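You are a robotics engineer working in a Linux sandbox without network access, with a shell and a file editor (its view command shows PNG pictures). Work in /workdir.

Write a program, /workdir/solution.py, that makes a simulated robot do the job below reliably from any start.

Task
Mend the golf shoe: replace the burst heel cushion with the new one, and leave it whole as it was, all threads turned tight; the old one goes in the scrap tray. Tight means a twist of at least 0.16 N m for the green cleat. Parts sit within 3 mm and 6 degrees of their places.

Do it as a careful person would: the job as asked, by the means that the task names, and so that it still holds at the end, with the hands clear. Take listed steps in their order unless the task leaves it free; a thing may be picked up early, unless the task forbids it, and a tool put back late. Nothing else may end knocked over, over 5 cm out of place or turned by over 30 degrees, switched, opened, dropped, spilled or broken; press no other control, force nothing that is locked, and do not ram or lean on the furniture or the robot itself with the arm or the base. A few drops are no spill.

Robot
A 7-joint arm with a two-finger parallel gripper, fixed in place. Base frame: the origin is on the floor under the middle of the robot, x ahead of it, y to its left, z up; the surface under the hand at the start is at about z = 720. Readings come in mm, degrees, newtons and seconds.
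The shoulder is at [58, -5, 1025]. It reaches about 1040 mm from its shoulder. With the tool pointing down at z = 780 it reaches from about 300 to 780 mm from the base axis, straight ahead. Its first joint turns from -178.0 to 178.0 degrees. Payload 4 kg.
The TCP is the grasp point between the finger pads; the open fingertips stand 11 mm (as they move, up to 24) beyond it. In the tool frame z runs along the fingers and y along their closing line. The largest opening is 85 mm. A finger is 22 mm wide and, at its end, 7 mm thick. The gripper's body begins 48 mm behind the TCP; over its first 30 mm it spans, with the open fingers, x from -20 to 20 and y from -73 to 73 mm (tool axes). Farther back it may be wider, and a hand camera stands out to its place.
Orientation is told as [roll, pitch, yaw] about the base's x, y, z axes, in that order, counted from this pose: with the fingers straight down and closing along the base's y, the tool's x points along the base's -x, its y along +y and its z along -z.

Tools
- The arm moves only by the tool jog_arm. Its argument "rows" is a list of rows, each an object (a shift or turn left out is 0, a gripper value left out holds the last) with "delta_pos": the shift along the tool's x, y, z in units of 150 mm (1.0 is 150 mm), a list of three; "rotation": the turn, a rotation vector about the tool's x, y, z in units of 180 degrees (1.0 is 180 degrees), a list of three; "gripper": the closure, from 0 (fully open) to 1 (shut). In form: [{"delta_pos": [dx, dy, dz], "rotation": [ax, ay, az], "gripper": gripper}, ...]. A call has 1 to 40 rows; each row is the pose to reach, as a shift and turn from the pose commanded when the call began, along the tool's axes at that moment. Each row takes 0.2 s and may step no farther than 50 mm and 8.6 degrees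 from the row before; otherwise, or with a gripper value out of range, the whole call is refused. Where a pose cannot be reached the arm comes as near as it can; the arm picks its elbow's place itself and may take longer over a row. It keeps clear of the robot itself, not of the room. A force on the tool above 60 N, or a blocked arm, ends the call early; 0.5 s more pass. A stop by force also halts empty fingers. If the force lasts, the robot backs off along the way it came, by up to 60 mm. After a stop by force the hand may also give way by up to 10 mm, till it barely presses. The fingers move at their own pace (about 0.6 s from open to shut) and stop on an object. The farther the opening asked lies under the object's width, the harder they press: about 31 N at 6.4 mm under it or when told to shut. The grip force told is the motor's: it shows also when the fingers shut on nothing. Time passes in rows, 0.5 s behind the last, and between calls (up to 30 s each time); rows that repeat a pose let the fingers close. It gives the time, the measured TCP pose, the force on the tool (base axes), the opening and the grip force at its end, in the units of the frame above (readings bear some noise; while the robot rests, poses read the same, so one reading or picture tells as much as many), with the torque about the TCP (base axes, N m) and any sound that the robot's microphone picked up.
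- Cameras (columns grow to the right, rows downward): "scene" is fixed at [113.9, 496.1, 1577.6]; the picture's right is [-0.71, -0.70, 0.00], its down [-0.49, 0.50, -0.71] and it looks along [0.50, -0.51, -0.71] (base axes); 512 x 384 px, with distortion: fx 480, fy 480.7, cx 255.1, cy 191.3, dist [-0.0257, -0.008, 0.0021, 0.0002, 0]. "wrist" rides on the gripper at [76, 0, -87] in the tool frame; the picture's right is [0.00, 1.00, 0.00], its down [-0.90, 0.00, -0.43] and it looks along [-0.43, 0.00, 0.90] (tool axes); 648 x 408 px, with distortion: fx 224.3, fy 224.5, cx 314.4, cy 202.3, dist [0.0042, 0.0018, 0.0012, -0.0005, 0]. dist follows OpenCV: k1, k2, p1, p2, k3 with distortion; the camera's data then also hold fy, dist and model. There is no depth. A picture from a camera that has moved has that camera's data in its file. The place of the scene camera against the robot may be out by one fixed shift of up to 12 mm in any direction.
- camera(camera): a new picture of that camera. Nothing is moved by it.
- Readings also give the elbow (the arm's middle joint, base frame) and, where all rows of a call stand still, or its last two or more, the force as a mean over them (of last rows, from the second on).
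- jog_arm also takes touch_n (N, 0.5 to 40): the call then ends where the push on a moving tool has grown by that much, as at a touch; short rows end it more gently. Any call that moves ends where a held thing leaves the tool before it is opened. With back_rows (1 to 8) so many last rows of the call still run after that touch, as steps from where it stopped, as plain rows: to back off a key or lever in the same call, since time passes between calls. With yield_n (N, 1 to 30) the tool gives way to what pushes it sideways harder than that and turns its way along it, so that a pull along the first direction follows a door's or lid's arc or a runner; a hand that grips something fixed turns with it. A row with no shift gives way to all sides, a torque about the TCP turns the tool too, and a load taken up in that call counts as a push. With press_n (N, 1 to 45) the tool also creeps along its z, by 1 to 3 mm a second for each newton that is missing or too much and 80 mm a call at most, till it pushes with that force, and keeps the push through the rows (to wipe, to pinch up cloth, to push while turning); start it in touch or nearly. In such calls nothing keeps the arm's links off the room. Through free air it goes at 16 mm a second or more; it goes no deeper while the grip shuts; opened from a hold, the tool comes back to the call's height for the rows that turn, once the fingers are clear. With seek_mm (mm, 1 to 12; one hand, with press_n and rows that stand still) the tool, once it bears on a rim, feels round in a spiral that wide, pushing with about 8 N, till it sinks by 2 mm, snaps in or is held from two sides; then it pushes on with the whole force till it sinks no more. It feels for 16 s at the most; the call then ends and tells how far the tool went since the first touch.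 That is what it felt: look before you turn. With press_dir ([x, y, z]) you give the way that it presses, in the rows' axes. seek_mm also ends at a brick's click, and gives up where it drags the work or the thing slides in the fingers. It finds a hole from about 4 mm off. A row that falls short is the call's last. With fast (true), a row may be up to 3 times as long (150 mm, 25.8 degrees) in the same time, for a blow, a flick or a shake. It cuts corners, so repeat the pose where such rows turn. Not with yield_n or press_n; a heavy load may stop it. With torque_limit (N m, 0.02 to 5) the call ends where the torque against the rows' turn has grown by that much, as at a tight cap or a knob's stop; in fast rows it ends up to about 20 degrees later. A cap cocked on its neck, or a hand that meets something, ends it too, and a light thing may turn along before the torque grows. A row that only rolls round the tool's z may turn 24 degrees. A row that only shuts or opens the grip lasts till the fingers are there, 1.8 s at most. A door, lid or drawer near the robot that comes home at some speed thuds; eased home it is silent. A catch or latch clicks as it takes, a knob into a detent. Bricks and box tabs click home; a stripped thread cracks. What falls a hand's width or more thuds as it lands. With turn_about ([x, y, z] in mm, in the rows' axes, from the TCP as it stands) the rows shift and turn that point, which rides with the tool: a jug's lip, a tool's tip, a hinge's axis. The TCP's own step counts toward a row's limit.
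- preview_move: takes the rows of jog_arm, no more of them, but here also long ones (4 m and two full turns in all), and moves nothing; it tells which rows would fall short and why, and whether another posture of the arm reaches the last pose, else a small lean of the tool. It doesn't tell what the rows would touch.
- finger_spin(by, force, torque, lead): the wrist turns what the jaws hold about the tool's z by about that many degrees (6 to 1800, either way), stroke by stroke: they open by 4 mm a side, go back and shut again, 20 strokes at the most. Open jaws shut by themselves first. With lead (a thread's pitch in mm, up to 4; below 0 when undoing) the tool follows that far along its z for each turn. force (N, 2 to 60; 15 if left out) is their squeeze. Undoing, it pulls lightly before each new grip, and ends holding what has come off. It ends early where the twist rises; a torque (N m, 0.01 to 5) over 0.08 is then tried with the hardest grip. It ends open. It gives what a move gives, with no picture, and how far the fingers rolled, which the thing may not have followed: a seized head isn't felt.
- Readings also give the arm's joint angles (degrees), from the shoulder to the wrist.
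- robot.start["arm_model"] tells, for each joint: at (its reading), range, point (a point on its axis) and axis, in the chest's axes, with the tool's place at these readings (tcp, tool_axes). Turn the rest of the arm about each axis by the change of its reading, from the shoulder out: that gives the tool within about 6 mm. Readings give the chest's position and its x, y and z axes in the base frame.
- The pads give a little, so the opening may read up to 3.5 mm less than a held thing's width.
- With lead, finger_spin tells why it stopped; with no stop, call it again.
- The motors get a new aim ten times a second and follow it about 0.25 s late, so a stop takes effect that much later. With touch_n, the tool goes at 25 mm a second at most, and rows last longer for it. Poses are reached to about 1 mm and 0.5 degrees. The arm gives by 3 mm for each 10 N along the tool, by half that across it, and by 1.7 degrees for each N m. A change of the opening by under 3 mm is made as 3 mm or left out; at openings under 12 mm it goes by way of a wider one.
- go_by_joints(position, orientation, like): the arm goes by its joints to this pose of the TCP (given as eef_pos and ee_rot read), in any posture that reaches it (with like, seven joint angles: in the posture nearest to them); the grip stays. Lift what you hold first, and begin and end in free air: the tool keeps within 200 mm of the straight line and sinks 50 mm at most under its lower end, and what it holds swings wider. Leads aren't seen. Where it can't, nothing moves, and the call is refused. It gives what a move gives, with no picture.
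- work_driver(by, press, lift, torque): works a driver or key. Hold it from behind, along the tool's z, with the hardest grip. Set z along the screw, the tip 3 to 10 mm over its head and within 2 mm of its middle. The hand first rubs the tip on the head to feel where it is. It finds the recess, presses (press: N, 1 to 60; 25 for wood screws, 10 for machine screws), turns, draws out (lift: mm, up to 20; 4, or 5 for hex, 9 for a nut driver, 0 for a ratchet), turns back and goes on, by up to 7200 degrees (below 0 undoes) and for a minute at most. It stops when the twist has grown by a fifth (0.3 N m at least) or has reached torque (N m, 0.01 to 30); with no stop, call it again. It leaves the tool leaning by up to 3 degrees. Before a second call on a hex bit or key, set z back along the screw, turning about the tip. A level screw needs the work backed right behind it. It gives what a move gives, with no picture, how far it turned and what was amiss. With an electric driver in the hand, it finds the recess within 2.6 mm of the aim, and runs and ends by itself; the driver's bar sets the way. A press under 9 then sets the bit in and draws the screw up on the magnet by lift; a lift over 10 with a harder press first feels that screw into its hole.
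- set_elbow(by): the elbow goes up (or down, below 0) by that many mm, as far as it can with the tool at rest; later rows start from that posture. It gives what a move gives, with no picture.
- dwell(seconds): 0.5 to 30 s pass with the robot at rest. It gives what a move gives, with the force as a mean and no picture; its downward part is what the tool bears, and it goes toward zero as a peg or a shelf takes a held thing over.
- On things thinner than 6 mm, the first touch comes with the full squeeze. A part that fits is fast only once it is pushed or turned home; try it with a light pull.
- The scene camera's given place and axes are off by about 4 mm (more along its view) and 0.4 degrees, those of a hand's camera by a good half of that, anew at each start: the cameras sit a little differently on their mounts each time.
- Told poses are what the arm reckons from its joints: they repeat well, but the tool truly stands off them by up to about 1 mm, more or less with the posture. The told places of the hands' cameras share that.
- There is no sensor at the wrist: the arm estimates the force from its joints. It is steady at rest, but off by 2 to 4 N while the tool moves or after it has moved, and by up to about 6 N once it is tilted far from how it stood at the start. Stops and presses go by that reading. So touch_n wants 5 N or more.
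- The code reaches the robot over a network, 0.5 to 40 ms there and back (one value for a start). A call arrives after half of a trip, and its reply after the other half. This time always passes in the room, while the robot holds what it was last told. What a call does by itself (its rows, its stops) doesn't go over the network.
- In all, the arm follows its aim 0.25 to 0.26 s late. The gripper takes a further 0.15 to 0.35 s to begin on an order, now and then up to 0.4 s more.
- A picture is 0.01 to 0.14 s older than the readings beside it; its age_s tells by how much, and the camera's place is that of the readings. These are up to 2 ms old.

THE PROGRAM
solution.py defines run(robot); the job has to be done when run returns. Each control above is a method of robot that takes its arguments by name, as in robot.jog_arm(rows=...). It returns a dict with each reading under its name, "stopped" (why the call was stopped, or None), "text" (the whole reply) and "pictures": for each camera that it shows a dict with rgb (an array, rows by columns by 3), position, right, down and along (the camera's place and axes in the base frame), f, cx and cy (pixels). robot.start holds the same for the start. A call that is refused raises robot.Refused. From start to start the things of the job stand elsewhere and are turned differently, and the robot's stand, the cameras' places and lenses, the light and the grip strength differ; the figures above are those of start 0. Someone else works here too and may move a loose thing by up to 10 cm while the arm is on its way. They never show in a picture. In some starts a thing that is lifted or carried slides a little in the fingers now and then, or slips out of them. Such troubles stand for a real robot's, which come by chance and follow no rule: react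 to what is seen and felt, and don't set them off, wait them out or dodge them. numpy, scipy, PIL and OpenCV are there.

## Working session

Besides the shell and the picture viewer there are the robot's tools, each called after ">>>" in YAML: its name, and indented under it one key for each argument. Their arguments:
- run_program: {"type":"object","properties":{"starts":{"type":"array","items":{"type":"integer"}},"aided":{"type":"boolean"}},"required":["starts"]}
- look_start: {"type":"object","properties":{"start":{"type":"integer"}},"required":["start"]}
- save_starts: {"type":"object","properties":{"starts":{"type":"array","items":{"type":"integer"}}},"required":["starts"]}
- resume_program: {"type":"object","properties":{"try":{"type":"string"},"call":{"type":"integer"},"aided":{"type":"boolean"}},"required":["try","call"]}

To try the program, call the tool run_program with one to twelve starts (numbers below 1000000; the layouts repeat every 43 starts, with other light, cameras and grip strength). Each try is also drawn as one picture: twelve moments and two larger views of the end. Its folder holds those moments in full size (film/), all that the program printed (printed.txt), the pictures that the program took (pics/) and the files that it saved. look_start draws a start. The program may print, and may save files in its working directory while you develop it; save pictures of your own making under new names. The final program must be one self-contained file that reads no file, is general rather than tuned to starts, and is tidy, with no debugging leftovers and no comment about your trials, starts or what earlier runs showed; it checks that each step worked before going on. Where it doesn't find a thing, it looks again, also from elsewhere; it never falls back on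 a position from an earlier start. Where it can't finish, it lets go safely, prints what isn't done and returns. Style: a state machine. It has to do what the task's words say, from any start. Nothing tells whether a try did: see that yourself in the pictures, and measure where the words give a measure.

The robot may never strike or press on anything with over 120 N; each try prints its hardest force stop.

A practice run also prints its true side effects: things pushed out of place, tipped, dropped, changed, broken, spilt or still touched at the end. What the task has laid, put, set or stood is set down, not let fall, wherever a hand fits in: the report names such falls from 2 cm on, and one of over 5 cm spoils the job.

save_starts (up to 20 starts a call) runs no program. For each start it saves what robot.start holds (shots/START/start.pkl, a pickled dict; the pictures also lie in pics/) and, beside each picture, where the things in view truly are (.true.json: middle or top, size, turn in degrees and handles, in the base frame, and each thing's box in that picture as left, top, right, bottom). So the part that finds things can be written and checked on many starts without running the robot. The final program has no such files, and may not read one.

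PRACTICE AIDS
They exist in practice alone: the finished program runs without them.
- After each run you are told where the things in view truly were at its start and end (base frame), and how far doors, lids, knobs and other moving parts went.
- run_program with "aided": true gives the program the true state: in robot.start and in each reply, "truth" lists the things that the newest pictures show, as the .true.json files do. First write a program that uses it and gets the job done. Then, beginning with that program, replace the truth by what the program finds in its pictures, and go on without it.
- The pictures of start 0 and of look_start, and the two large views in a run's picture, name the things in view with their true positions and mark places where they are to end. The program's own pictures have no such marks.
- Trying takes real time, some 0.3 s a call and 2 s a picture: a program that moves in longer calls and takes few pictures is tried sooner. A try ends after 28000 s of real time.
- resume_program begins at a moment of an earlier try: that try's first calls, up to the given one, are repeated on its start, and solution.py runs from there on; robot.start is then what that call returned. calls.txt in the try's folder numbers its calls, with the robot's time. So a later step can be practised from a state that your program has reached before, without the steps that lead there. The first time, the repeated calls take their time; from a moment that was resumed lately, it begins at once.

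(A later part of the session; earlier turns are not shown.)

```bash
cd /workdir && cat src/g_job.py; cat dev/build.py
```

```text
# ---------------------------------------------------------------- the job

THREAD_PITCH = 1.25
TIGHT = 0.28                # N m, safely over the 0.16 that is asked
TRIES = 14                  # passes through any one state for one task

Task = namedtuple("Task", "action thing")


class Job(Worker):
    """Works through a list of tasks.  Each state does one step, checks it and names the next state."""

    def __init__(self, robot):
        super().__init__(Arm(robot))
        self.robot = robot
        self.tasks = [Task("find", self.tray), *(Task("unscrew", cleat) for cleat in self.cleats),
                      Task("set aside", self.heel), Task("scrap", self.old),
                      Task("fit", self.new), Task("fit", self.heel),
                      *(Task(action, cleat) for action in ("fit", "tighten") for cleat in self.cleats[::-1]),
                      Task("look in the tray for", self.old), Task("look over", self.heel)]
        self.passes = Counter()

    @property
    def thing(self):
        return self.tasks[0].thing

    @property
    def fitting(self):
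        return self.tasks[0].action in ("fit", "tighten")

    def count(self, state):
        """How often this state has been entered for the present task."""
        return self.passes[state, self.tasks[0]]

    def run(self):
        state = self.find_shoe
        try:
            while state:
                self.passes[state, self.tasks[0]] += 1
                if self.count(state) > TRIES:
                    raise Trouble(f"no headway in the state '{state.__name__}'")
                try:
                    state = state()
                except Lost:
                    state = self.recover
                except Blocked:
                    state = self.back_off
        except (Trouble, self.robot.Refused) as trouble:
            self.give_up(trouble)

    def give_up(self, trouble):
        """Set down what is held, lift the hand clear and say what is left to do."""
        print(f"Stopped: {trouble}.")
        with contextlib.suppress(Blocked, Lost, self.robot.Refused):
            if self.held:
                self.set_down(leeway=math.inf)
        with contextlib.suppress(Blocked, Lost, self.robot.Refused):
            if self.shoe is not None:
                self.rise()
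        for action, thing in self.tasks:
            print(f"Not done: {action} {thing.name}.")

    # ------------------------------------------------------------ the shoe

    def find_shoe(self):
        """Look down at the shoe, where the first pictures suggest it and then all round."""
        height = WORKTOP + 10 - BOARD_LEVEL
        hints = [find_cleat_pattern(View(picture, camera_pose(picture)), height)
                 for picture in self.robot.start["pictures"].values()]
        points = [hint[:3, 3] for hint in hints if hint is not None]
        points += [apply(pose(yaw=yaw), [radius, 0, 0]) for radius in (660, 480) for yaw in (0, -25, 25, -50, 50)]
        for point in points:
            for _ in range(3):
                self.arm.swing(self.vantage([*point[:2], height], 200, self.arm.middle_yaw(point)))
                self.shoe = find_cleat_pattern(self.arm.look(), height)
                if self.shoe is None:
                    break
                last, point = point, apply(self.shoe, [60, 0, 0])
                if np.linalg.norm((point - last)[:2]) < 40:
                    return self.measure_shoe
        raise Trouble("the shoe is not to be found")

    def measure_shoe(self):
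        """Calibrate the camera on the cleats from several sides, and feel the shoe's height."""
        arm, views, sightings = self.arm, [], []
        for x, y, height, turn in ((60, 0, 125, 0), (20, 0, 150, 280), (120, -40, 115, 250), (75, 0, 115, 180)):
            self.go(self.vantage(apply(self.shoe, [x, y, 0]), height, heading(self.shoe) + turn))
            views.append(arm.look())
            sightings.append(sight_cleats(views[-1], self.shoe, 14))
            if sum(map(len, sightings)) < 3 * len(views):
                return self.find_shoe
            _, self.shoe, _ = bundle(views, sightings, self.shoe, np.array([0.01] * 6 + [50] * 4))
        spread = np.array([3, 3, 3, 0.2, 0.2, 0.2, 50, 50, 50, 50])
        _, self.shoe, miss = bundle(views, sightings, self.shoe, spread)
        if miss > 0.5 or len(set().union(*sightings)) < 5:
            return self.find_shoe

        error = self.feel_top(self.heel, 10)
        if abs(error) > 9:
            return self.find_shoe
        self.shoe[2, 3] += error
        spread[8] = 0.01
        offset, self.shoe, _ = bundle(views, sightings, self.shoe, spread)
        arm.mount = arm.mount @ offset

        self.landmarks = WAIST.where(WAIST.points[:, 0] > 52)
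        for number in (2, 3, 4):
            phase = next(heading(found[number]) for found in sightings[::-1] if number in found) - heading(self.shoe)
            self.landmarks += CLEAT.outline.moved(pose(CLEAT_SEATS[number], phase))
        for thing in (*self.cleats, self.heel, self.old):
            thing.pose = self.shoe @ thing.home
        return self.begin_task

    def locate_tray(self):
        self.find_tray()
        return self.end_task

    def inspect(self):
        view = self.visit_shoe()
        if len(sight_cleats(view, self.shoe, 3)) < 5 or not self.sees_heel_seated(view):
            return self.inspect
        return self.end_task

    # ------------------------------------------------------------ tasks

    def begin_task(self):
        action, thing = self.tasks[0]
        if action == "set aside" or action == "fit" and thing.pose is None:
            return self.locate
        if action in ("unscrew", "scrap", "tighten"):
            self.visit_shoe()
        return {"find": self.locate_tray, "unscrew": self.unscrew, "scrap": self.approach, "fit": self.approach,
                "tighten": self.screw_on, "look in the tray for": self.check_scrap, "look over": self.inspect}[action]

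    def end_task(self):
        self.tasks.pop(0)
        if self.tasks:
            return self.begin_task
        print("The shoe is mended, and the burst cushion lies in the scrap tray.")
        return None

    def recover(self):
        """Go on after the held thing has slipped from the fingers."""
        self.release()
        return self.locate

    def back_off(self):
        """Go on after the arm has been stopped."""
        if self.landmarks is None:
            self.go(raised(self.arm.aim, 60))
            return self.find_shoe
        self.visit_shoe()
        return self.deliver if self.held else self.begin_task

    def split(self):
        """Go on layer by layer, since the heel's layers may no longer lie true on one another."""
        tasks = [Task("set aside", layer) for layer in self.layers[::-1]]
        for task in self.tasks:
            if task.thing is not self.heel or task.action == "look over":
                tasks.append(task)
            elif task.action == "fit":
                tasks += [Task("fit", layer) for layer in self.layers]
        for layer in self.layers:
            layer.pose = self.heel.pose @ layer.home
        self.tasks, self.heel.pose = tasks, None
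        return self.begin_task

    # ------------------------------------------------------------ taking a thing

    def locate(self):
        thing = self.thing
        if thing is self.heel:
            return self.locate_heel
        if thing is self.old and self.count(self.locate) > 4 and self.is_scrapped():
            print("The burst cushion fell into the tray and could not be laid there anew.")
            return self.end_task
        surveys = self.survey_shoe, self.survey_board
        first, second = surveys if self.count(self.locate) % 2 else surveys[::-1]
        fit = first(thing) or second(thing)
        if fit is None:
            return self.topple
        thing.pose = fit.pose
        return self.approach

    def locate_heel(self):
        """Find the heel's layers in their place, or still stacked on the board."""
        if self.sees_heel_seated(self.visit_shoe()):
            self.heel.pose = self.shoe @ self.heel.home
            return self.approach
        if self.count(self.locate_heel) > 4 or self.survey_shoe(self.heel):
            return self.split
        fit = self.survey_board(self.heel)
        if fit is None or slant(fit.pose) > 8 or abs(fit.pose[2, 3] - self.board(0, 0)[2, 3]) > 7:
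            return self.split
        self.heel.pose = fit.pose
        return self.approach

    def topple(self):
        """Push over a small thing whose face is not to be seen, as it may stand on its edge."""
        thing = self.thing
        if thing.kind.edgewise and self.survey_patch(thing):
            self.misses.clear()
            return self.locate if self.push_over(thing, (1, -1)) else self.drag
        if self.count(self.topple) > 4:
            raise Trouble(f"{thing.name} is not to be found")
        return self.locate

    def approach(self):
        """Hover over the thing, ready to grip it, and measure how it lies."""
        thing, kind = self.thing, self.thing.kind
        grip = self.plan_grip(thing)
        if grip is None:
            return self.drag
        self.travel(raised(grip, HOVER), kind.opening)
        if not self.examine(thing):
            self.misses.append(grip)
            return self.topple if kind.edgewise and len(self.misses) % 2 == 0 else self.locate
        if kind is CLEAT and apart(thing.pose, self.shoe @ thing.home) < 3:
            return self.unscrew
        if self.tasks[0].action == "set aside" and self.on_board(thing.pose):
            return self.end_task
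        better = self.plan_grip(thing)
        return self.grasp if better is not None and alike(grip, better) else self.approach

    def drag(self):
        """Put a fingertip on a thing that lies too near the shoe to be gripped, and draw it out."""
        if self.in_tray(self.thing.pose[:3, 3]):
            return self.locate
        stroke = self.plan_drag(self.thing)
        if stroke is None:
            raise Trouble(f"there is no room to reach {self.thing.name}")
        start, end = stroke
        self.travel(raised(start, 30), 0)
        if self.feel_way(raised(start, -25)) < 45:
            self.arm.slide(end[:3, 3] - start[:3, 3])
        self.go(raised(self.arm.aim, 25), 15)
        return self.locate

    def grasp(self):
        arm, thing, kind = self.arm, self.thing, self.thing.kind
        grip = self.plan_grip(thing)
        self.misses.append(grip)
        self.go(raised(grip, kind.height + 9), 20)
        if self.feel_way(grip, pace=5) > 3.5 or not self.is_at(kind, thing.pose):
            return self.locate
        arm.grip(kind.width - 11)
        if not self.holds(kind):
            arm.grip(kind.opening)
            return self.locate
        self.misses.clear()
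        if thing in self.layers and not self.on_board(thing.pose) and not self.on_shoe(thing.pose):
            self.bumps.append(thing.pose)
        self.held, self.in_hand = thing, clamped(kind, inverse(arm.tool) @ thing.pose)
        crosswise = kind.period == 180 and arm.width > kind.width + 1.1
        if crosswise and self.in_hand[0, 0] > 0.5:
            self.in_hand = squared(kind, self.in_hand @ pose(yaw=90))
        self.sure_grip = self.on_board(thing.pose) and is_square(self.in_hand)
        return self.lift

    def lift(self):
        """Raise the gripped thing clear of the studs; let it be if it sticks."""
        start = self.arm.aim
        if self.feel_way(raised(start, 42), pace=5, force=15) > -5:
            return self.deliver
        self.feel_way(start, force=15)
        self.release()
        return self.locate

    def unscrew(self):
        cleat = self.thing
        if self.reach_cleat(cleat, 0) is None:
            return self.locate
        for _ in range(4):
            if "come off" in str(self.arm.spin(by=-1800, lead=-THREAD_PITCH, torque=0.6)["stopped"]):
                self.held, self.in_hand = cleat, DOWN @ pose((0, 0, -CLEAT.tips - fingertip(CLEAT.width)), 180)
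                self.sure_grip = False
                return self.lift
        return self.locate

    # ------------------------------------------------------------ putting it where it goes

    def deliver(self):
        if self.thing is self.old:
            return self.scrap
        if self.thing.upside_down and slant(self.in_hand) > 40:
            return self.turn_over
        return self.insert if self.fitting and self.sure_grip else self.park

    def park(self):
        """Set the held thing down on the board: for later, or to get a better grip on it."""
        self.rise()
        self.see_hold()
        if not self.set_down(leeway=6 * self.count(self.park)):
            self.visit_shoe()
            return self.park
        if not self.fitting:
            return self.approach if self.thing in self.layers else self.end_task
        return self.split if self.thing is self.heel and self.count(self.park) > 1 else self.approach

    def turn_over(self):
        """Stand the cleat, which is held aslant, on its edge and push it over onto its other face."""
        cleat = self.held
        self.in_hand = self.in_hand @ twist([0, 0, CLEAT.height / 2, 0, -90, 0]) @ pose((0, 0, -CLEAT.edgewise / 2))
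        cleat.upside_down = False
        self.set_down(leeway=math.inf)
        self.push_over(cleat, (1,))
        return self.locate

    def scrap(self):
        self.find_tray()
        tool = self.plan_scrapping(self.in_hand)
        self.travel(raised(tool, 40))
        self.feel_way(raised(tool, 6), pace=5)
        fit = refine(TRAY.outline, [self.arm.look()], self.tray.pose, [3, 3, 0, 0, 0, 3], reaches=(10, 6, 4, 3, 2))
        if fit.support < 0.4 or apart(fit.pose, self.tray.pose) > 10 or self.feel_way(raised(tool, -8)) > 14:
            return self.scrap
        self.release()
        return self.check_scrap

    def check_scrap(self):
        return self.end_task if self.is_scrapped() else self.locate

    def insert(self):
        """Put the held thing in its place on the shoe."""
        thing, kind = self.thing, self.thing.kind
        self.visit_shoe()
        for clear in (12, 5):
            if not self.see_hold():
                return self.park
            seated = self.shoe @ thing.home @ inverse(self.in_hand)
            above = raised(seated, STUD_TIP - thing.home[2, 3] + clear)
            self.go(above)
        short = self.feel_way(raised(seated, -2), pace=2.5, force=8) - 2
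        if short > kind.rest + 1.5:
            self.arm.seek()
            self.check_hold()
            short = self.feel_way(raised(seated, -2), pace=2.5, force=8) - 2
        if short > kind.rest + 2:
            self.feel_way(raised(above, 8), pace=5, force=15)
            return self.insert if self.count(self.insert) % 2 else self.park
        self.release()
        return self.screw_on if kind is CLEAT else self.check_seat

    def screw_on(self):
        grip = self.reach_cleat(self.thing, 2)
        if grip is None:
            return self.locate
        for _ in range(3):
            if "torque" in str(self.arm.spin(by=900, lead=THREAD_PITCH, torque=TIGHT)["stopped"]):
                self.go(raised(self.arm.aim, 25), 15)
                return self.check_seat
            self.go(grip)
        self.thing.upside_down = True       # its two faces look alike, but only one takes the thread
        return self.locate

    def check_seat(self):
        thing = self.thing
        if not -2 < self.feel_top(thing) < 1:
            return self.locate
        thing.pose = self.shoe @ thing.home
        return self.end_task


def run(robot):
    Job(robot).run()
"""build.py [final] | [stop=EXPR] [resume=RUN:CALL[:STATE]] [extra=FILE]"""
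import sys,glob,pickle,base64,zlib
src=''.join(open(f).read() for f in sorted(glob.glob('/workdir/src/[a-z]_*.py')))
a=dict(x.split('=',1) if '=' in x else (x,'') for x in sys.argv[1:])
if 'final' not in a:
    res=''; call=0
    if 'resume' in a:
        run,call,*st=a['resume'].split(':'); call=int(call); ck=pickle.load(open(f'/workdir/runs/{run}/ck.pkl','rb'))
        d=[v for k,v in ck.items() if k[0]==call][-1] if not st or (call,st[0]) not in ck else ck[call,st[0]]
        if st: d['state']=st[0]
        d['arm_model']=pickle.load(open('/workdir/shots/0/start.pkl','rb'))['arm_model']; res=base64.b64encode(zlib.compress(pickle.dumps(d))).decode(); print('resume at',d['state'],d['ntasks'])
    src+=f"\n_CALL={call}\n_RESUME={res!r}\n_STOP={a.get('stop','')!r}\n_EXTRA={(open(a['extra']).read() if 'extra' in a else '')!r}\n"+open('/workdir/dev/hooks.py').read()
open('/workdir/solution.py','w').write(src); compile(src,'s','exec'); print(len(src.split('\n')),'lines')
```

```bash
cd /workdir && cat dev/lg.sh; ls runs/025_start14 | head; wc -l runs/025_start14/printed.txt; bash dev/lg.sh 025_start14 1 400 170 | tail -120
```

```text
#!/bin/bash
# lg.sh run from to : compact log
awk -v a=$2 -v b=$3 '{ if ($1 ~ /^[0-9]+$/) n=$1; if (n>=a && n<=b) print }' /workdir/runs/$1/log.txt | grep -v -E "^ +T (golf shoe|scrap tray|green cleat \[1[15])" | sed -e 's/  */ /g; s/\[ /[/g; s/ \]/]/g; s/q37 -\?[0-9]* //; s/stopped in row/row/' | cut -c1-${4:-330}
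calls.txt
ck.pkl
film
film.png
log.txt
meta.pkl
pics
printed.txt
solution.py
7 runs/025_start14/printed.txt
319 737s jog 3 [524.8 130.4 975.] [0. 0.1 89.7] F [1.4 1.1 0.9] w 84.7 0.1 -110 
320 picture
 spot r260 n1 A [-43.14 -90.29 -140.33 4.5 -5.24 -135.95] sup 1.00 seen 1.00
321 740s jog 3 [542.6 222.3 975.4] [0. 0.2 89.8] F [0.8 -1.1 0.5] w 84.7 0.1 -119 
322 picture
 spot r25 n2 A [-41.51 -90.6 -131.05 -9.12 3.67 -135.78] sup 0.96 seen 1.00
== approach the new cushion (call 322, real 1450)
323 745s jog 20 [541.8 189.8 970.3] [-0.1 -10.3 -152.] F [2.1 0.4 2.4] w 46.0 0.1 -10 
324 749s jog 18 [539.2 162.1 965.7] [0.2 -19.8 -45.8] F [0.5 1.2 1.6] w 46.0 0.1 70 
325 751s jog 7 [538.5 161.6 803.6] [0. -19.9 -45.9] F [1.1 -0.9 2.8] w 46.0 0.1 52 
326 752s jog 2 [534.9 215.4 815.5] [0. -19.9 -46.] F [2.1 0.5 0.7] w 46.0 0.0 52 
327 picture
328 753s jog 2 [538.5 161.9 804.4] [0.2 -19.9 -45.9] F [0.9 -0.6 2.6] w 46.0 0.1 52 
329 picture
 spot r25 n2 U [-40.06 -90.3 -130.37 0. -0. -135.58] sup 0.90 seen 0.90
 spot r25 n2 A [-39.27 -89.6 -131.03 3.27 1.46 -135.52] sup 0.91 seen 0.90
== grasp the new cushion (call 329, real 1464)
330 754s jog 2 [538.5 159.4 783.5] [0. -19.9 -45.1] F [1.6 -0.6 2.1] w 46.0 0.1 51 
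331 756s jog 5 {'touch_n': 6.0} [539.2 159.7 759.2] [0. -19.9 -45.1] F [-0.5 0.7 1.4] w 46.0 0.1 48 
332 picture
 spot r4 n1 A [-38.29 -88.66 -131.46 5.32 2.87 -135.36] sup 0.84 seen 1.00
333 758s jog 1 [539.3 160.2 760.1] [0.2 -19.9 -45.1] F [0. 0.6 3.4] w 32.3 39.5 48 
== lift the new cushion (call 333, real 1471)
334 760s jog 9 {'touch_n': 15} [538.9 159.1 801.9] [0. -19.9 -45.1] F [0.8 -1. 1.6] w 32.3 39.4 53 
== deliver the new cushion (call 334, real 1476)
== park the new cushion (call 334, real 1476)
335 762s jog 5 [539.1 159.6 964.6] [0. -19.9 -45.1] F [1.9 -0.2 1.4] w 32.3 40.3 70 
336 picture
 see_hold False [-4.28 0. -30.43 0.02 18.26 0.14]
337 766s jog 8 [502.5 377.5 965.3] [0. -18.4 -90.2] F [0.9 -1.6 0.8] w 32.3 40.1 31 
338 768s jog 7 [503.5 377.4 794.] [0.1 -18.4 -90.2] F [0.8 -1.1 0.7] w 32.3 39.9 22 
339 769s jog 6 {'touch_n': 6.0} [503.4 377.6 767.3] [0.1 -18.4 -90.2] F [1.3 -0.4 0.] w 32.3 39.8 21 
340 771s jog 8 {'touch_n': 6.0} [503.3 377.6 760.6] [0.1 -18.4 -90.2] F [0. 0.4 2.3] w 32.3 39.9 21 row 5: TOUCH
341 772s jog 1 [503.2 377.6 760.5] [0.1 -18.4 -90.2] F [0. 0.3 1.9] w 46.4 0.0 21 
342 773s jog 3 [503.5 377.6 805.2] [0.1 -18.3 -90.2] F [1.8 -1. 0.1] w 46.4 0.1 23 
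== approach the new cushion (call 342, real 1499)
343 775s jog 5 [503.7 377.1 965.4] [0.1 -18.2 -90.2] F [1. -0.7 0.3] w 46.4 0.0 31 
344 780s jog 20 [503.5 372.5 965.4] [0.2 -6.7 153.8] F [-0.1 0.5 1.9] w 46.4 0.0 -75 
345 782s jog 11 [503.4 371.3 965.] [0.2 -0.1 89.9] F [0.7 -0.7 1.] w 46.4 0.0 -136 
346 784s jog 7 [503.3 372. 805.8] [0.1 -0.1 89.8] F [0.1 0.4 1.7] w 46.4 0.0 -137 
347 785s jog 2 [468.5 336.5 830.1] [-0.1 -0.2 89.9] F [-0.3 -0.5 2.4] w 46.4 0.1 -137 
348 picture
349 786s jog 2 [503.1 372. 804.9] [0.2 0. 89.9] F [1. 1.3 1.6] w 46.4 0.1 -137 
350 picture
 spot r25 n2 U [-256.56 -130.21 -130.48 -0. 0. 179.4] sup 0.86 seen 0.85
 spot r25 n2 A [-256.54 -129.34 -130.03 1.91 -6.19 178.61] sup 0.88 seen 0.85
== grasp the new cushion (call 350, real 1515)
351 788s jog 2 [502.6 372.6 785.1] [0.1 -0.1 89.8] F [0.7 0. 3.4] w 46.4 0.1 -138 
352 789s jog 6 {'touch_n': 6.0} [503.3 372.5 759.7] [-0.1 0.1 89.5] F [1.6 1.2 0.6] w 46.4 0.1 -138 
353 picture
 spot r4 n1 A [-257.27 -130.07 -131.49 2.24 0.34 179.26] sup 0.95 seen 1.00
354 791s jog 1 [503.2 372.6 760.1] [-0.1 0.1 89.5] F [1.7 1. 1.] w 32.3 41.9 -138 
== lift the new cushion (call 354, real 1524)
355 793s jog 9 {'touch_n': 15} [503.1 372.2 802.1] [-0.1 0.1 89.5] F [2.1 1.5 1.1] w 32.3 41.4 -138 
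== deliver the new cushion (call 355, real 1528)
== insert the new cushion (call 355, real 1528)
356 795s jog 5 [503.2 372.1 964.8] [0. 0.2 89.5] F [-0.5 0.7 0.2] w 32.3 41.2 -136 
357 797s jog 8 [632.6 65.7 964.9] [-0.1 -0.1 89.5] F [0.1 0.1 0.2] w 32.3 41.1 -102 
358 798s jog 1 [632.6 65.4 965.5] [-0.1 0.1 90.] F [0.6 0.9 1.] w 32.3 41.8 -101 
359 picture
 watch_shoe True [632.72 116. 860.35] -90.08
360 picture
 see_hold True [0.41 0. -30.92 0. -0.08 -0.04]
361 799s jog 2 [632.6 116.5 936.5] [-0.1 0.2 90.] F [0.7 -0.4 2.8] w 32.3 41.7 -107 
362 picture
 see_hold True [0.54 0. -30.92 0. -0.53 -0.04]
363 800s jog 1 [632.7 115. 929.8] [0.3 0.4 90.] F [0.5 -0.5 0.7] w 32.3 41.8 -107 
364 804s jog 19 {'touch_n': 8} [632.8 115.5 885.9] [0.2 0.4 90.] F [0.7 -0.3 2.5] w 32.3 41.0 -108 
365 805s jog 1 [632.6 115.5 884.8] [0.2 0.4 90.] F [0.9 -0.6 -0.1] w 46.4 0.1 -108 
366 806s jog 3 [632.1 115.6 929.] [0.2 0.4 90.] F [0.7 -0.1 1.7] w 46.4 0.1 -107 
== check_seat the new cushion (call 366, real 1555)
367 808s jog 1 [632.4 116.7 929.7] [0. 0.2 90.] F [0.7 -1.3 1.7] w 0.0 33.6 -107 
368 809s jog 2 [632.5 115.9 903.2] [-0.2 -0.1 90.] F [-0.5 -1.5 0.8] w 0.0 33.5 -107 
369 811s jog 7 {'touch_n': 6.0} [632.5 115.6 895.7] [-0.1 -0.1 90.] F [-0.1 -0.4 2.] w 0.0 33.2 -107 row 7: TOUCH
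370 812s jog 1 [633.1 116.4 903.] [-0.2 -0.1 90.] F [-1.5 -0.2 0.] w 0.0 33.7 -107 
371 813s jog 6 {'touch_n': 6.0} [633. 116.3 895.7] [0.1 0.2 90.] F [0.4 -1. 1.7] w 0.0 31.6 -107 row 6: TOUCH
372 814s jog 1 [632.5 116.4 929.5] [-0.2 -0.1 89.5] F [1. -0.3 1.1] w 0.0 34.6 -106 
 feel_top -0.50
== end_task the new cushion (call 372, real 1573)
== begin_task the heel's three layers (call 372, real 1573)
== approach the heel's three layers (call 372, real 1573)
373 815s jog 2 [632.9 116. 965.6] [-0.1 -0.1 89.6] F [1. 0.4 1.3] w 0.0 33.9 -106 
374 817s jog 4 [502. 14.1 965.] [0.1 -0.2 89.8] F [-0.5 0.4 0.8] w 70.4 0.0 -96 
375 819s jog 7 [502.5 14.2 796.7] [0.2 0.1 89.8] F [0. -0.9 0.2] w 70.4 0.0 -100 
376 820s jog 2 [467.4 -21.2 822.2] [0. 0. 89.8] F [0.8 0.5 0.5] w 70.4 0.0 -95 
377 picture
378 821s jog 2 [502.9 14.5 797.] [0.2 0.2 89.8] F [1.8 -0.2 1.5] w 70.4 0.1 -99 
379 picture
 spot r25 n2 U [91.26 -129.87 -131.33 -0. -0. -0.08] sup 0.75 seen 0.89
 spot r25 n2 A [92.22 -129.77 -130.25 -0.07 -1.72 -0.12] sup 0.90 seen 0.89
== grasp the heel's three layers (call 379, real 1584)
380 822s jog 1 [502.9 14.1 785.8] [0.1 0.1 90.3] F [1.8 0. 0.6] w 70.4 0.0 -99 
381 824s jog 7 {'touch_n': 6.0} [502.9 14.8 751.8] [0.1 0.1 90.3] F [1.4 -0.1 2.4] w 70.4 0.0 -101 
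382 picture
 spot r4 n1 A [91.71 -129.59 -130.93 0.06 -1.27 -0.08] sup 0.84 seen 0.84
383 826s jog 1 [502.9 14.9 752.1] [0.1 0.1 90.3] F [0.8 0.6 1.9] w 56.8 40.0 -101 
== lift the heel's three layers (call 383, real 1594)
384 828s jog 9 {'touch_n': 15} [502.9 14.7 794.] [0. 0.1 90.3] F [0.5 1.6 0.4] w 56.8 40.0 -100 
== deliver the heel's three layers (call 384, real 1605)
== insert the heel's three layers (call 384, real 1605)
385 829s jog 5 [502.2 14.5 965.6] [0.1 0.1 90.3] F [1.5 -0.9 -1.] w 56.8 39.8 -96 
386 832s jog 4 [631.9 65.1 966.8] [-0.1 -0.1 89.9] F [1. 1.2 0.] w 56.8 39.5 -101 
387 832s jog 1 [632.1 65.4 965.2] [0. 0. 89.9] F [1.4 0.6 -0.3] w 56.8 38.9 -101 
388 picture
 watch_shoe True [632.73 115.91 860.35] -90.08
389 picture
 see_hold True [9.44 0.32 -22.78 -0.08 0.06 -0.8]
390 833s jog 2 [633.1 106.5 928.9] [0.1 -0.2 90.5] F [0. 1.8 0.4] w 56.8 39.6 -105 
391 picture
 see_hold True [9.47 0.32 -22.79 -0.11 0.02 -0.82]
392 834s jog 1 [633.1 106.3 921.7] [0.1 -0.2 90.5] F [0.5 -0.4 0.4] w 56.8 39.6 -105 
393 838s jog 17 {'touch_n': 8} [633.2 106.3 883.] [0.1 0.1 90.9] F [-0.5 1.4 6.] w 56.8 40.0 -104 
394 840s jog 1 [633.2 106.3 882.9] [0.1 0. 90.9] F [0.2 1.6 2.7] w 70.0 0.2 -104 
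395 841s jog 3 [633.3 106.1 926.2] [0. 0. 90.9] F [0.7 -0.1 0.6] w 70.0 0.0 -104 
== check_seat the heel's three layers (call 395, real 1655)
396 842s jog 1 [632.6 115.8 943.5] [-0.2 0. 89.9] F [0.6 -0.8 0.6] w 0.0 30.2 -106 
397 843s jog 2 [632.5 116. 916.6] [-0.1 0. 89.9] F [1.2 -0.4 0.7] w 0.0 30.4 -106 
398 845s jog 6 {'touch_n': 6.0} [632.4 116. 910.] [-0.1 0. 89.9] F [2. 0.2 2.3] w 0.0 30.5 -106 row 6: TOUCH
399 846s jog 1 [632.8 115.4 917.2] [-0.1 0. 89.9] F [0.6 -0.7 1.2] w 0.0 30.6 -105 
400 848s jog 7 {'touch_n': 6.0} [632.8 116.1 910.2] [-0.1 0. 89.9] F [0.4 -0.7 1.1] w 0.0 30.2 -106 row 7: TOUCH
```

```bash
cd /workdir && cat dev/V.py dev/offline.py; cat dev/hooks.py
```

```text
import pickle,sys,glob
for _f in sorted(glob.glob('/workdir/src/[a-z]_*.py')):
    exec(compile(open(_f).read(),_f,'exec'))
np.set_printoptions(precision=2,suppress=True,linewidth=200)
NOM=np.eye(4); NOM[:3,:3]=Rotation.from_matrix([[0,-.9025,-.4307],[1,0,0],[0,-.4307,.9025]]).as_matrix(); NOM[:3,3]=[75.8,0,-87.5]
def lv(f,mount=NOM,width=None):
    p=pickle.load(open(f,'rb')); T=np.eye(4); T[:3,:3]=p['R']; T[:3,3]=p['p']
    v=View(p,T@mount,T,width if width is not None else p.get('width') or 85); v.raw=p['rgb']; v.truth=p.get('truth'); v.name=f
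    return v
def draw(v,items,sc=3,crop=None,mask=False):
    im=cv2.resize(v.raw,None,fx=sc,fy=sc,interpolation=cv2.INTER_CUBIC)
    if mask:
        u,w=np.meshgrid(np.arange(0,648,3),np.arange(0,408,3)); px=np.c_[u.ravel(),w.ravel()]
        s=v.sees(v.on_level(px,v.tool[2,3]-100))
        for q in px[~s]: cv2.circle(im,(int((q[0]+.5)*sc),int((q[1]+.5)*sc)),1,(255,0,255),-1)
    for o,fr in items:
        pts,ac,px,c=find_edges(v,o,fr,1.5)
        for q,e,k in zip(v.pixels(apply(fr,pts)),px,c):
            cv2.circle(im,tuple(int(t) for t in (q+.5)*sc),1,(255,0,0) if k<=5 or np.linalg.norm(q-e)>.8 else (0,255,255),-1)
    if crop: im=im[int(crop[1]*sc):int(crop[3]*sc),int(crop[0]*sc):int(crop[2]*sc)]
    im=np.ascontiguousarray(im); cv2.putText(im,'/'.join(v.name.split('/')[-2:]),(4,14),0,.5,(255,0,0))
    return im
def sheet(ims,cols,out='/tmp/a.png'):
    h=max(i.shape[0] for i in ims); w=max(i.shape[1] for i in ims)
    ims=[cv2.copyMakeBorder(i,0,h-i.shape[0],0,w-i.shape[1],0) for i in ims]
    while len(ims)%cols: ims.append(np.zeros_like(ims[0]))
    cv2.imwrite(out,np.vstack([np.hstack(ims[i:i+cols]) for i in range(0,len(ims),cols)])[:,:,::-1])
import json,os
_M={}
def rv(run,call):
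    if run not in _M: _M[run]=pickle.load(open(f'/workdir/runs/{run}/meta.pkl','rb'))
    m=_M[run][call]; fs=[f for f in sorted(glob.glob(f'/workdir/runs/{run}/pics/*_wrist.png')) if '/000_' not in f]; ks=sorted(_M[run]); base=fs[len(fs)-len(ks)+ks.index(call)][:-4]
    p=json.load(open(base+'.json')); p['rgb']=cv2.imread(base+'.png')[:,:,::-1].copy()
    v=View(p,m['camera'],m['tool'],m['width']); v.raw=p['rgb']; v.name=f'{run}/{call}'; v.meta=m; v.shoe=m['shoe']; v.truth=m['truth']
    return v
def calls(run):
    if run not in _M: _M[run]=pickle.load(open(f'/workdir/runs/{run}/meta.pkl','rb'))
    return sorted(_M[run])
def rel(v,fr): return untwist(inverse(v.shoe)@fr)
exec(open('/workdir/dev/V.py').read())
class FakeRobot:
    def __init__(s,n): s.start=pickle.load(open(f'/workdir/shots/{n}/start.pkl','rb'))
def job_at(run,call=None):
    ck=pickle.load(open(f'/workdir/runs/{run}/ck.pkl','rb'))
    d=list(ck.values())[-1] if call is None else [v for k,v in ck.items() if k[0]<=call][-1]
    j=Job(FakeRobot(int(run.split('start')[1].split('_')[0])%43)); j.shoe=d['shoe']; j.arm.aim=j.arm.tool=d['aim']; j.arm.mount=d['mount']
    for t,p in zip(j.things,d['poses']): t.pose=p
    j.tasks=[Task(a,j.things[i]) for a,i in d['tasks']]; j.in_hand=d['in_hand']
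    return j
def show(j,t): 
    if t is None: return None
    r=inverse(j.shoe)@t; return f"{r[:3,3].round()} z{r[:3,2].round(2)}"


# ======== development hooks ========
import pickle as _pk, base64 as _b64, time as _tm, zlib as _zl
np.set_printoptions(precision=2,suppress=True,linewidth=220)
_T0=_tm.time()
class _Spy:
    def __init__(s,r): s.r=r; s.start=r.start; s.Refused=r.Refused; s.n=_CALL; s.truth=r.start.get('truth'); s.log=open('log.txt','w'); s.clock=0
    def say(s,*a):
        print(*a,file=s.log); s.log.flush()
    def __getattr__(s,name):
        def call(**kw):
            s.n+=1
            try: rep=getattr(s.r,name)(**kw)
            except s.r.Refused as e:
                s.say(s.n,name,'REFUSED',e,str(kw)[:300]); raise
            if rep.get('truth'): s.truth=rep['truth']
            if 'eef_pos' in rep:
                s.clock=rep['clock']
                o={k:v for k,v in kw.items() if k not in('rows','like','position','orientation')}
                extra=[l for l in rep['text'].split('\n') if not l.startswith(('clock','eef_pos','ee_rot','wrist_force','ft_torque','width','gripper_force','joint','elbow','chest','mean force','stopped')) and l.strip()]
                st=str(rep['stopped'] or '').replace('the force on the tool changed by as much as was asked; the commanded pose now lies on the row\'s line, as far along as the tool got','TOUCH')
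                s.say(s.n,f"{rep['clock']:.0f}s",name[:3],len(kw.get('rows',[])),o or '',np.array(rep['eef_pos']),np.array(rep['ee_rot']),'F',np.array(rep['wrist_force']),'w',rep['width'],rep['gripper_force'],'q37',round(rep['joint angles'][2]),round(rep['joint angles'][6]),st,*extra)
            return rep
        return call
_META={}
def _look(self,_f=Arm.look):
    v=_f(self); _META[self.robot.n]=dict(tool=v.tool,camera=v.camera,width=v.width,truth=self.robot.truth,shoe=getattr(_JOB,'shoe',None),in_hand=_JOB.in_hand); _pk.dump(_META,open('meta.pkl','wb')); self.robot.say(self.robot.n,'picture'); return v
Arm.look=_look
def _rel(job,fr): return untwist(inverse(job.shoe)@fr)
def _wrapfn(name,fmt):
    f=globals()[name]
    def g(*a,**k):
        r=f(*a,**k); t=fmt(r,*a,**k)
        if t: _JOB.robot.say('     ',name,t)
        return r
    globals()[name]=g
_wrapfn('spot',lambda r,kind,view,around,radius,spread=LEVEL,taken=(),leniency=0: None if radius==14 or radius in(110,3) and r is None or radius==3 and kind is CLEAT else f"r{radius} n{len(view)} {'LUA'[(LEVEL,UPRIGHT,ASLANT).index(spread)]} "+('None' if r is None else f"{_rel(_JOB,r.pose)} sup {r.support:.2f} seen {r.seen:.2f}"))
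_wrapfn('bundle',lambda r,v,s,*a: f"{[len(x) for x in s]} {untwist(r[0])} shoe {r[1][:3,3]} {heading(r[1]):.2f} miss {r[2]:.2f}")
def _wrapm(name,fmt):
    f=getattr(Job,name)
    def g(self,*a,**k):
        r=f(self,*a,**k); self.robot.say('     ',name,fmt(self,r)); return r
    setattr(Job,name,g)
_wrapm('watch_shoe',lambda j,r:f"{r} {j.shoe[:3,3]} {heading(j.shoe):.2f}")
_wrapm('see_hold',lambda j,r:f"{r} {untwist(DOWN@j.in_hand@pose(yaw=180))}")
_wrapm('feel_top',lambda j,r:f'{r:.2f}')
_STATES=[n for n in 'find_shoe measure_shoe begin_task end_task unscrew locate recover approach grasp park scrap check_scrap insert check_seat screw_on tighten inspect split drag lift back_off deliver topple turn_over locate_heel locate_tray'.split() if hasattr(Job,n)]
_SEQ=[]
def _dump(job,name):
    return dict(state=name,call=job.robot.n,mount=job.arm.mount,aim=job.arm.aim,shoe=job.shoe,landmarks=job.landmarks and job.landmarks.fields(),in_hand=job.in_hand,ntasks=len(job.tasks),tasks=[(a,job.things.index(t)) for a,t in job.tasks],poses=[t.pose for t in job.things],held=job.held is not None)
_CK={}
def _state(name):
    f=getattr(Job,name)
    def g(self):
        what=self.thing.name if self.tasks else ''
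        self.robot.say(f"== {name} {what} (call {self.robot.n}, real {_tm.time()-_T0:.0f})")
        if name not in('locate_heel','locate_tray','grasp','end_task','begin_task','lift','deliver','check_seat','measure_shoe'): _SEQ.append(name[:3] if name in('approach','park','insert','unscrew','locate','screw_on') else name)
        if name=='end_task': _SEQ.append('|')
        _CK[self.robot.n,name]=_dump(self,name); _pk.dump(_CK,open('ck.pkl','wb'))
        if name in('inspect','locate','split','drag','topple') and self.robot.truth:
            for t in self.robot.truth:
                if 'centre' in t and self.shoe is not None and t['name'] not in('leaflet','golf shoe board'): self.robot.say('        T',t['name'],apply(inverse(self.shoe),t['centre']).round(1),t['yaw'],t['tilt'])
        if _tm.time()-_T0>3300: _SEQ.append('TIMEOUT'); return None
        if _STOP and eval(_STOP,dict(name=name,n=len(self.tasks))): return None
        return f(self)
    g.__name__=name; setattr(Job,name,g)
for _n in _STATES: _state(_n)
def run(robot):
    global _JOB
    spy=_Spy(robot)
    if _RESUME:
        d=_pk.loads(_zl.decompress(_b64.b64decode(_RESUME))); st=dict(robot.dwell(seconds=0.5)); spy.n+=1
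        st['pictures']=robot.camera(camera='wrist')['pictures']; spy.n+=1; st['arm_model']=d['arm_model']; spy.start=st
        _JOB=job=Job(spy); job.arm.mount=d['mount']; job.arm.aim=d['aim']; job.shoe=d['shoe']; job.landmarks=Outline(*d['landmarks']); job.in_hand=d['in_hand']
        job.tasks=[Task(a,job.things[i]) for a,i in d['tasks']]; job.held=job.thing if d['held'] else None
        for c,p in zip(job.things,d['poses']): c.pose=p
        job.board_view=job.arm.look(); job.find_shoe=getattr(job,d['state'])
    else: _JOB=job=Job(spy)
    if _EXTRA: exec(_EXTRA,globals())
    try: job.run()
    except Exception:
        import traceback; spy.say(traceback.format_exc()); print(traceback.format_exc()[-600:])
    print(' '.join(_SEQ),f'real {_tm.time()-_T0:.0f}')
```

```bash
cd /workdir && cat runs/025_start14/printed.txt; bash dev/lg.sh 025_start14 405 520 170 | cut -c1-170 | head -130
```

```text
Stopped: no headway in the state 'approach'.
Not done: fit the rear heel cleat.
Not done: tighten the front heel cleat.
Not done: tighten the rear heel cleat.
Not done: look in the tray for the burst cushion.
Not done: look over the heel's three layers.
find_shoe | uns par | uns par | loc app par | app scrap DROP recover loc app scrap check_scrap | loc app par DROP recover loc app app drag loc app loc app topple drag loc app app loc app app topple drag loc app par app ins | app ins | app ins scr | app ins DROP recover loc app loc app loc app loc app loc app loc app loc app loc app loc app loc app loc app loc app loc app loc real 3127
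405 854s jog 2 [467.8 72.7 826.2] [0.1 -0.2 89.9] F [-0.4 -1.3 1.6] w 36.1 0.1 -106 
406 picture
407 856s jog 2 [503.1 107.1 800.7] [0. 0.2 89.9] F [-0.2 0.1 0.1] w 36.1 0.0 -110 
408 picture
 spot r25 n2 U [7.47 -129.88 -132.55 0. -0. -129.84] sup 1.00 seen 0.56
 spot r25 n2 A [7.83 -129.88 -132.24 1.08 -0.49 -129.82] sup 1.00 seen 0.56
== grasp the front heel cleat (call 408, real 1690)
409 858s jog 2 [502.3 108. 777.4] [0.1 0.3 95.3] F [0.5 -1.2 0.6] w 36.1 0.0 -106 
410 859s jog 5 {'touch_n': 6.0} [502.8 107.8 756.2] [0. 0.3 95.3] F [1.6 0.2 1.1] w 36.1 0.1 -108 
411 picture
 spot r4 n1 A [6.86 -129.96 -133.25 0.01 -0.96 -129.52] sup 0.98 seen 1.00
412 861s jog 1 [502.8 107.7 756.1] [0. 0.3 95.3] F [1.3 0.2 0.7] w 23.1 42.2 -108 
== lift the front heel cleat (call 412, real 1696)
413 863s jog 9 {'touch_n': 15} [503.1 107.3 798.6] [0. 0.3 95.3] F [1.7 0.4 1.1] w 23.1 41.5 -107 
== deliver the front heel cleat (call 413, real 1701)
== insert the front heel cleat (call 413, real 1701)
414 865s jog 5 [503.4 107.7 964.3] [0.1 -0.1 95.3] F [1. -0.6 1.6] w 23.1 41.7 -102 
415 868s jog 4 [633. 65.8 966.5] [-0.1 0.2 89.9] F [-0.2 -0.4 0.] w 23.1 41.8 -100 
416 868s jog 1 [632.9 65.9 965.9] [-0.1 0.2 89.9] F [-0.2 -0.6 0.] w 23.1 41.4 -100 
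417 picture
 watch_shoe True [632.89 115.9 860.35] -90.08
418 picture
 see_hold True [0.01 -0.24 -26.77 -0.13 -0.16 -0.]
419 870s jog 1 [632.2 84.9 933.1] [0.2 0. 89.9] F [0.5 -1.2 0.5] w 23.1 41.4 -102 
420 picture
 see_hold True [0.02 -0.23 -26.79 -0.26 -0.03 0.]
421 870s jog 1 [632.5 84.8 925.8] [0.2 0. 89.9] F [-0.7 -0.4 0.8] w 23.1 42.0 -102 
422 872s jog 7 {'touch_n': 8} [632.7 85.1 915.1] [0.2 0. 89.9] F [0.4 0.4 2.8] w 22.9 42.0 -102 row 7: TOUCH
423 873s jog 1 [632.7 85.2 915.1] [0.2 0.1 89.9] F [0.9 0.4 2.1] w 36.1 0.1 -102 
424 874s jog 3 [632.4 84.9 960.] [0.2 0.1 90.] F [0.9 0. 1.2] w 36.1 0.1 -101 
== screw_on the front heel cleat (call 424, real 1728)
425 875s jog 1 [633.3 85.1 936.7] [0.2 0.1 90.] F [-0.2 0.4 0.3] w 36.1 0.0 -102 
426 877s jog 5 {'touch_n': 6.0} [632.2 84.6 914.6] [-0.1 -0.3 89.9] F [2.1 0.9 2.4] w 36.1 0.1 -101 
427 picture
 spot r4 n1 A [30.18 -0.04 26.91 -0.09 -0.55 -1.51] sup 1.00 seen 1.00
428 936s fin 0 {'by': 900, 'lead': 1.25, 'torque': 0.28} [632.2 85. 912.5] [-0.4 -0.5 9.6] F [0.2 -0.5 1.2] w 34.8 0.1 -161 fingers rolled: 800.0 strokes: 5
429 939s jog 13 [632.4 85.1 914.1] [0. -0.2 90.] F [1.7 -0.4 0.6] w 34.8 0.0 -90 
430 977s fin 0 {'by': 900, 'lead': 1.25, 'torque': 0.28} [632.4 84.7 913.4] [-0.1 -0.2 -162.] F [0.7 -0.3 0.3] w 35.6 0.1 6 the twist at the wrist rose to the torque aske
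431 978s jog 2 [632.6 84.4 938.9] [-0.1 -0.1 -162.] F [-1. -0.3 0.4] w 35.6 0.0 7 
== check_seat the front heel cleat (call 431, real 2051)
432 982s jog 17 [632.9 84.7 956.] [0.2 -0.1 90.1] F [0.1 1.2 1.7] w 0.0 33.7 -90 
433 983s jog 2 [633. 84.8 928.9] [0.2 -0.1 90.1] F [-0.3 0.4 1.5] w 0.0 33.8 -90 
434 985s jog 6 {'touch_n': 6.0} [632.6 84.7 922.1] [0.2 -0.1 90.1] F [-1.2 -0.1 1.2] w 0.0 33.9 -90 row 6: TOUCH
435 986s jog 1 [633.2 85.4 928.7] [-0.1 0.3 89.5] F [1.3 -0.2 0.] w 0.0 33.7 -90 
436 988s jog 6 {'touch_n': 6.0} [632.5 84.6 922.2] [-0.1 0.2 89.6] F [1.4 -1.3 0.7] w 0.0 33.8 -90 row 6: TOUCH
437 988s jog 1 [632.6 85.1 955.] [0. -0.1 90.1] F [1.9 -0.8 0.5] w 0.0 33.8 -90 
 feel_top -0.10
== end_task the front heel cleat (call 437, real 2072)
== begin_task the rear heel cleat (call 437, real 2072)
== approach the rear heel cleat (call 437, real 2072)
438 990s jog 4 [503.6 167.8 965.2] [0. -0.2 90.1] F [0.2 0.4 0.] w 36.1 0.1 -102 
439 992s jog 7 [503.8 167.5 800.5] [0.1 -0.2 90.1] F [2.1 0.2 -0.4] w 36.1 0.0 -97 
440 994s jog 2 [468.3 133. 825.6] [0. -0.2 90.1] F [1.1 0.9 0.6] w 36.1 0.1 -95 
441 picture
442 996s jog 2 [503.3 168.1 802.5] [0. -0.2 90.1] F [0.9 0. 1.] w 36.1 0.1 -97 
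443 picture
 spot r25 n2 U [-53.57 -129.88 -132.37 0. -0. -129.65] sup 0.99 seen 0.56
 spot r25 n2 A [-52.77 -129.84 -131.54 2.09 -0.75 -129.59] sup 1.00 seen 0.56
== grasp the rear heel cleat (call 443, real 2083)
444 998s jog 2 [503.1 169.1 776.8] [-0.2 0.1 95.4] F [2.2 0.9 0.4] w 36.1 0.1 -93 
445 1000s jog 5 {'touch_n': 6.0} [503. 168.4 756.] [-0.2 0.2 95.4] F [0.2 -1. 0.1] w 36.1 0.0 -92 
446 picture
 spot r4 n1 A [-53.88 -129.88 -133.15 1.19 -1.12 -129.24] sup 0.93 seen 1.00
447 1001s jog 1 [503.3 168.6 756.1] [-0.2 0.1 95.4] F [0.8 -0.7 0.2] w 23.1 42.2 -92 
== lift the rear heel cleat (call 447, real 2090)
448 1003s jog 9 {'touch_n': 15} [504.3 168.9 798.8] [-0.3 0.1 95.4] F [0.6 1.4 1.7] w 23.1 42.0 -93 
== deliver the rear heel cleat (call 448, real 2094)
== insert the rear heel cleat (call 448, real 2094)
449 1005s jog 5 [503.6 168.3 965.3] [-0.2 0.1 95.4] F [1.2 -1. 0.9] w 23.1 42.3 -97 
450 1006s jog 4 [623.3 73.7 964.6] [0.3 0. 90.1] F [0.3 -0.6 0.] w 23.1 42.1 -88 
STAGED DROP ['fit', 'rear', 'y-10'] [42.08 -10. 105.]
451 1007s jog 2 [633.1 66.6 965.4] [0.3 0. 90.2] F [-0.8 -0.2 0.9] w 46.0 0.0 -88 
== recover the rear heel cleat (call 451, real 2102)
452 1008s jog 1 [633.2 66.3 965.2] [0. -0.3 90.1] F [0.4 1. 0.9] w 36.1 0.1 -88 
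453 1010s jog 3 [632.7 65.9 1010.5] [-0.1 -0.3 90.1] F [-0.7 -0.5 0.3] w 36.1 0.1 -88 
== locate the rear heel cleat (call 453, real 2105)
 T new cushion [0.9 0.1 3.7] -90.0 0
 T orange heel wedge [0.9 1.1 7.7] -90.0 0
 T grey shank plate [22.9 1.1 20.7] -90.0 0
 T black heel tread [0.9 1.1 21.7] -90.0 0
 T green cleat [64.9 -27.8 6.7] -2.0 180
 T green cleat [31.9 0.2 31.7] -80.0 0
454 1011s jog 2 [632.8 65.8 965.1] [-0.1 0.3 89.7] F [-0.9 0.9 1.1] w 85.1 0.1 -88 
455 1012s jog 1 [632.8 65.8 965.3] [-0.1 0.3 89.7] F [-1.1 0.9 1.4] w 85.1 0.0 -88 
456 picture
 watch_shoe True [632.95 116.04 860.35] -90.08
 spot r110 n1 A [63.5 -28.44 -2.98 -0.15 0.2 37.21] sup 0.99 seen 1.00
 spot r110 n1 A [65.85 -27.39 1.87 0.14 -3.72 37.19] sup 1.00 seen 1.00
 spot r110 n1 A [68.74 -25.97 8.45 1.04 -7.81 37.04] sup 0.94 seen 1.00
 spot r110 n1 A [73.1 -24.02 18.68 1.17 -13.37 36.83] sup 0.68 seen 1.00
== approach the rear heel cleat (call 456, real 2110)
457 1015s jog 2 [604.7 50.4 965.1] [-0.1 -0.1 82.2] F [0.5 -1.6 0.9] w 36.3 0.0 -93 
458 1016s jog 2 [605.5 50.3 933.7] [0. -0.1 82.2] F [0. 0. 0.1] w 36.3 0.0 -92 
459 1017s jog 2 [565.8 20.6 958.8] [-0.2 -0.2 82.1] F [-0.5 -0.9 0.] w 36.3 0.0 -90 
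460 picture
461 1018s jog 2 [605.7 50.6 933.9] [0. 0. 82.1] F [0.8 -0.2 0.4] w 36.3 0.0 -92 
462 picture
 spot r25 n2 U [64.26 -27.99 -0.5 -0. -0. 36.95] sup 1.00 seen 0.61
 spot r25 n2 A [65.21 -27.95 0.5 -0.2 -2.25 36.79] sup 1.00 seen 0.61
== grasp the rear heel cleat (call 462, real 2119)
463 1020s jog 2 [604.8 51.3 910.] [-0.2 -0.1 82.2] F [-0.3 0.6 3.1] w 36.3 0.1 -92 
464 1021s jog 5 {'touch_n': 6.0} [605.6 51.7 909.8] [-0.4 -0.1 81.9] F [-0.9 -0.7 4.1] w 36.3 0.1 -92 row 3: TOUCH
== locate the rear heel cleat (call 464, real 2130)
 T new cushion [1. 0.1 3.7] -90.0 0
 T orange heel wedge [1. 1.1 7.7] -90.0 0
 T grey shank plate [23. 1.1 20.7] -90.0 0
 T black heel tread [1. 1.1 21.7] -90.0 0
 T green cleat [65.1 -27.8 6.7] -2.0 180
 T green cleat [32. 0.1 31.7] -80.0 0
 T burst heel cushion [-235. 24.7 -118.4] -90.0 0
465 1022s jog 2 [605.7 51.7 965.] [0.3 0. 81.9] F [1.6 -0.7 0.5] w 36.3 0.0 -93 
466 1022s jog 2 [604.1 44.4 975.3] [0.2 0. 89.8] F [-0.9 -1.4 -1.1] w 36.3 0.1 -86 
467 picture
 spot r260 n1 A None
468 1025s jog 5 [612.9 -151.2 975.1] [0.2 -0.2 89.8] F [-0.4 0.7 0.9] w 36.3 0.0 -66 
469 picture
 spot r260 n1 A None
470 1027s jog 5 [542.1 48.7 975.1] [0.1 0.2 89.7] F [-0.8 -0.8 1.] w 36.3 0.1 -87 
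471 picture
 spot r260 n1 A None
472 1030s jog 6 [603.1 308.6 975.2] [0.2 0. 90.1] F [1.5 -0.5 2.2] w 36.3 0.2 -113 
473 picture
 spot r260 n1 A None
474 1033s jog 6 [632. 50.7 974.9] [0.2 0. 90.1] F [0.4 0.8 -0.2] w 36.3 0.1 -87 
475 picture
 spot r260 n1 A None
476 1036s jog 8 [590.9 -290.7 974.6] [0.2 -0.1 90.1] F [-1. 1. 1.4] w 36.3 0.1 -53 
477 picture
 spot r260 n1 A None
478 1040s jog 9 [403.6 48.4 974.2] [0. 0.1 90.] F [0. -0.1 0.6] w 36.3 0.1 -95 
```

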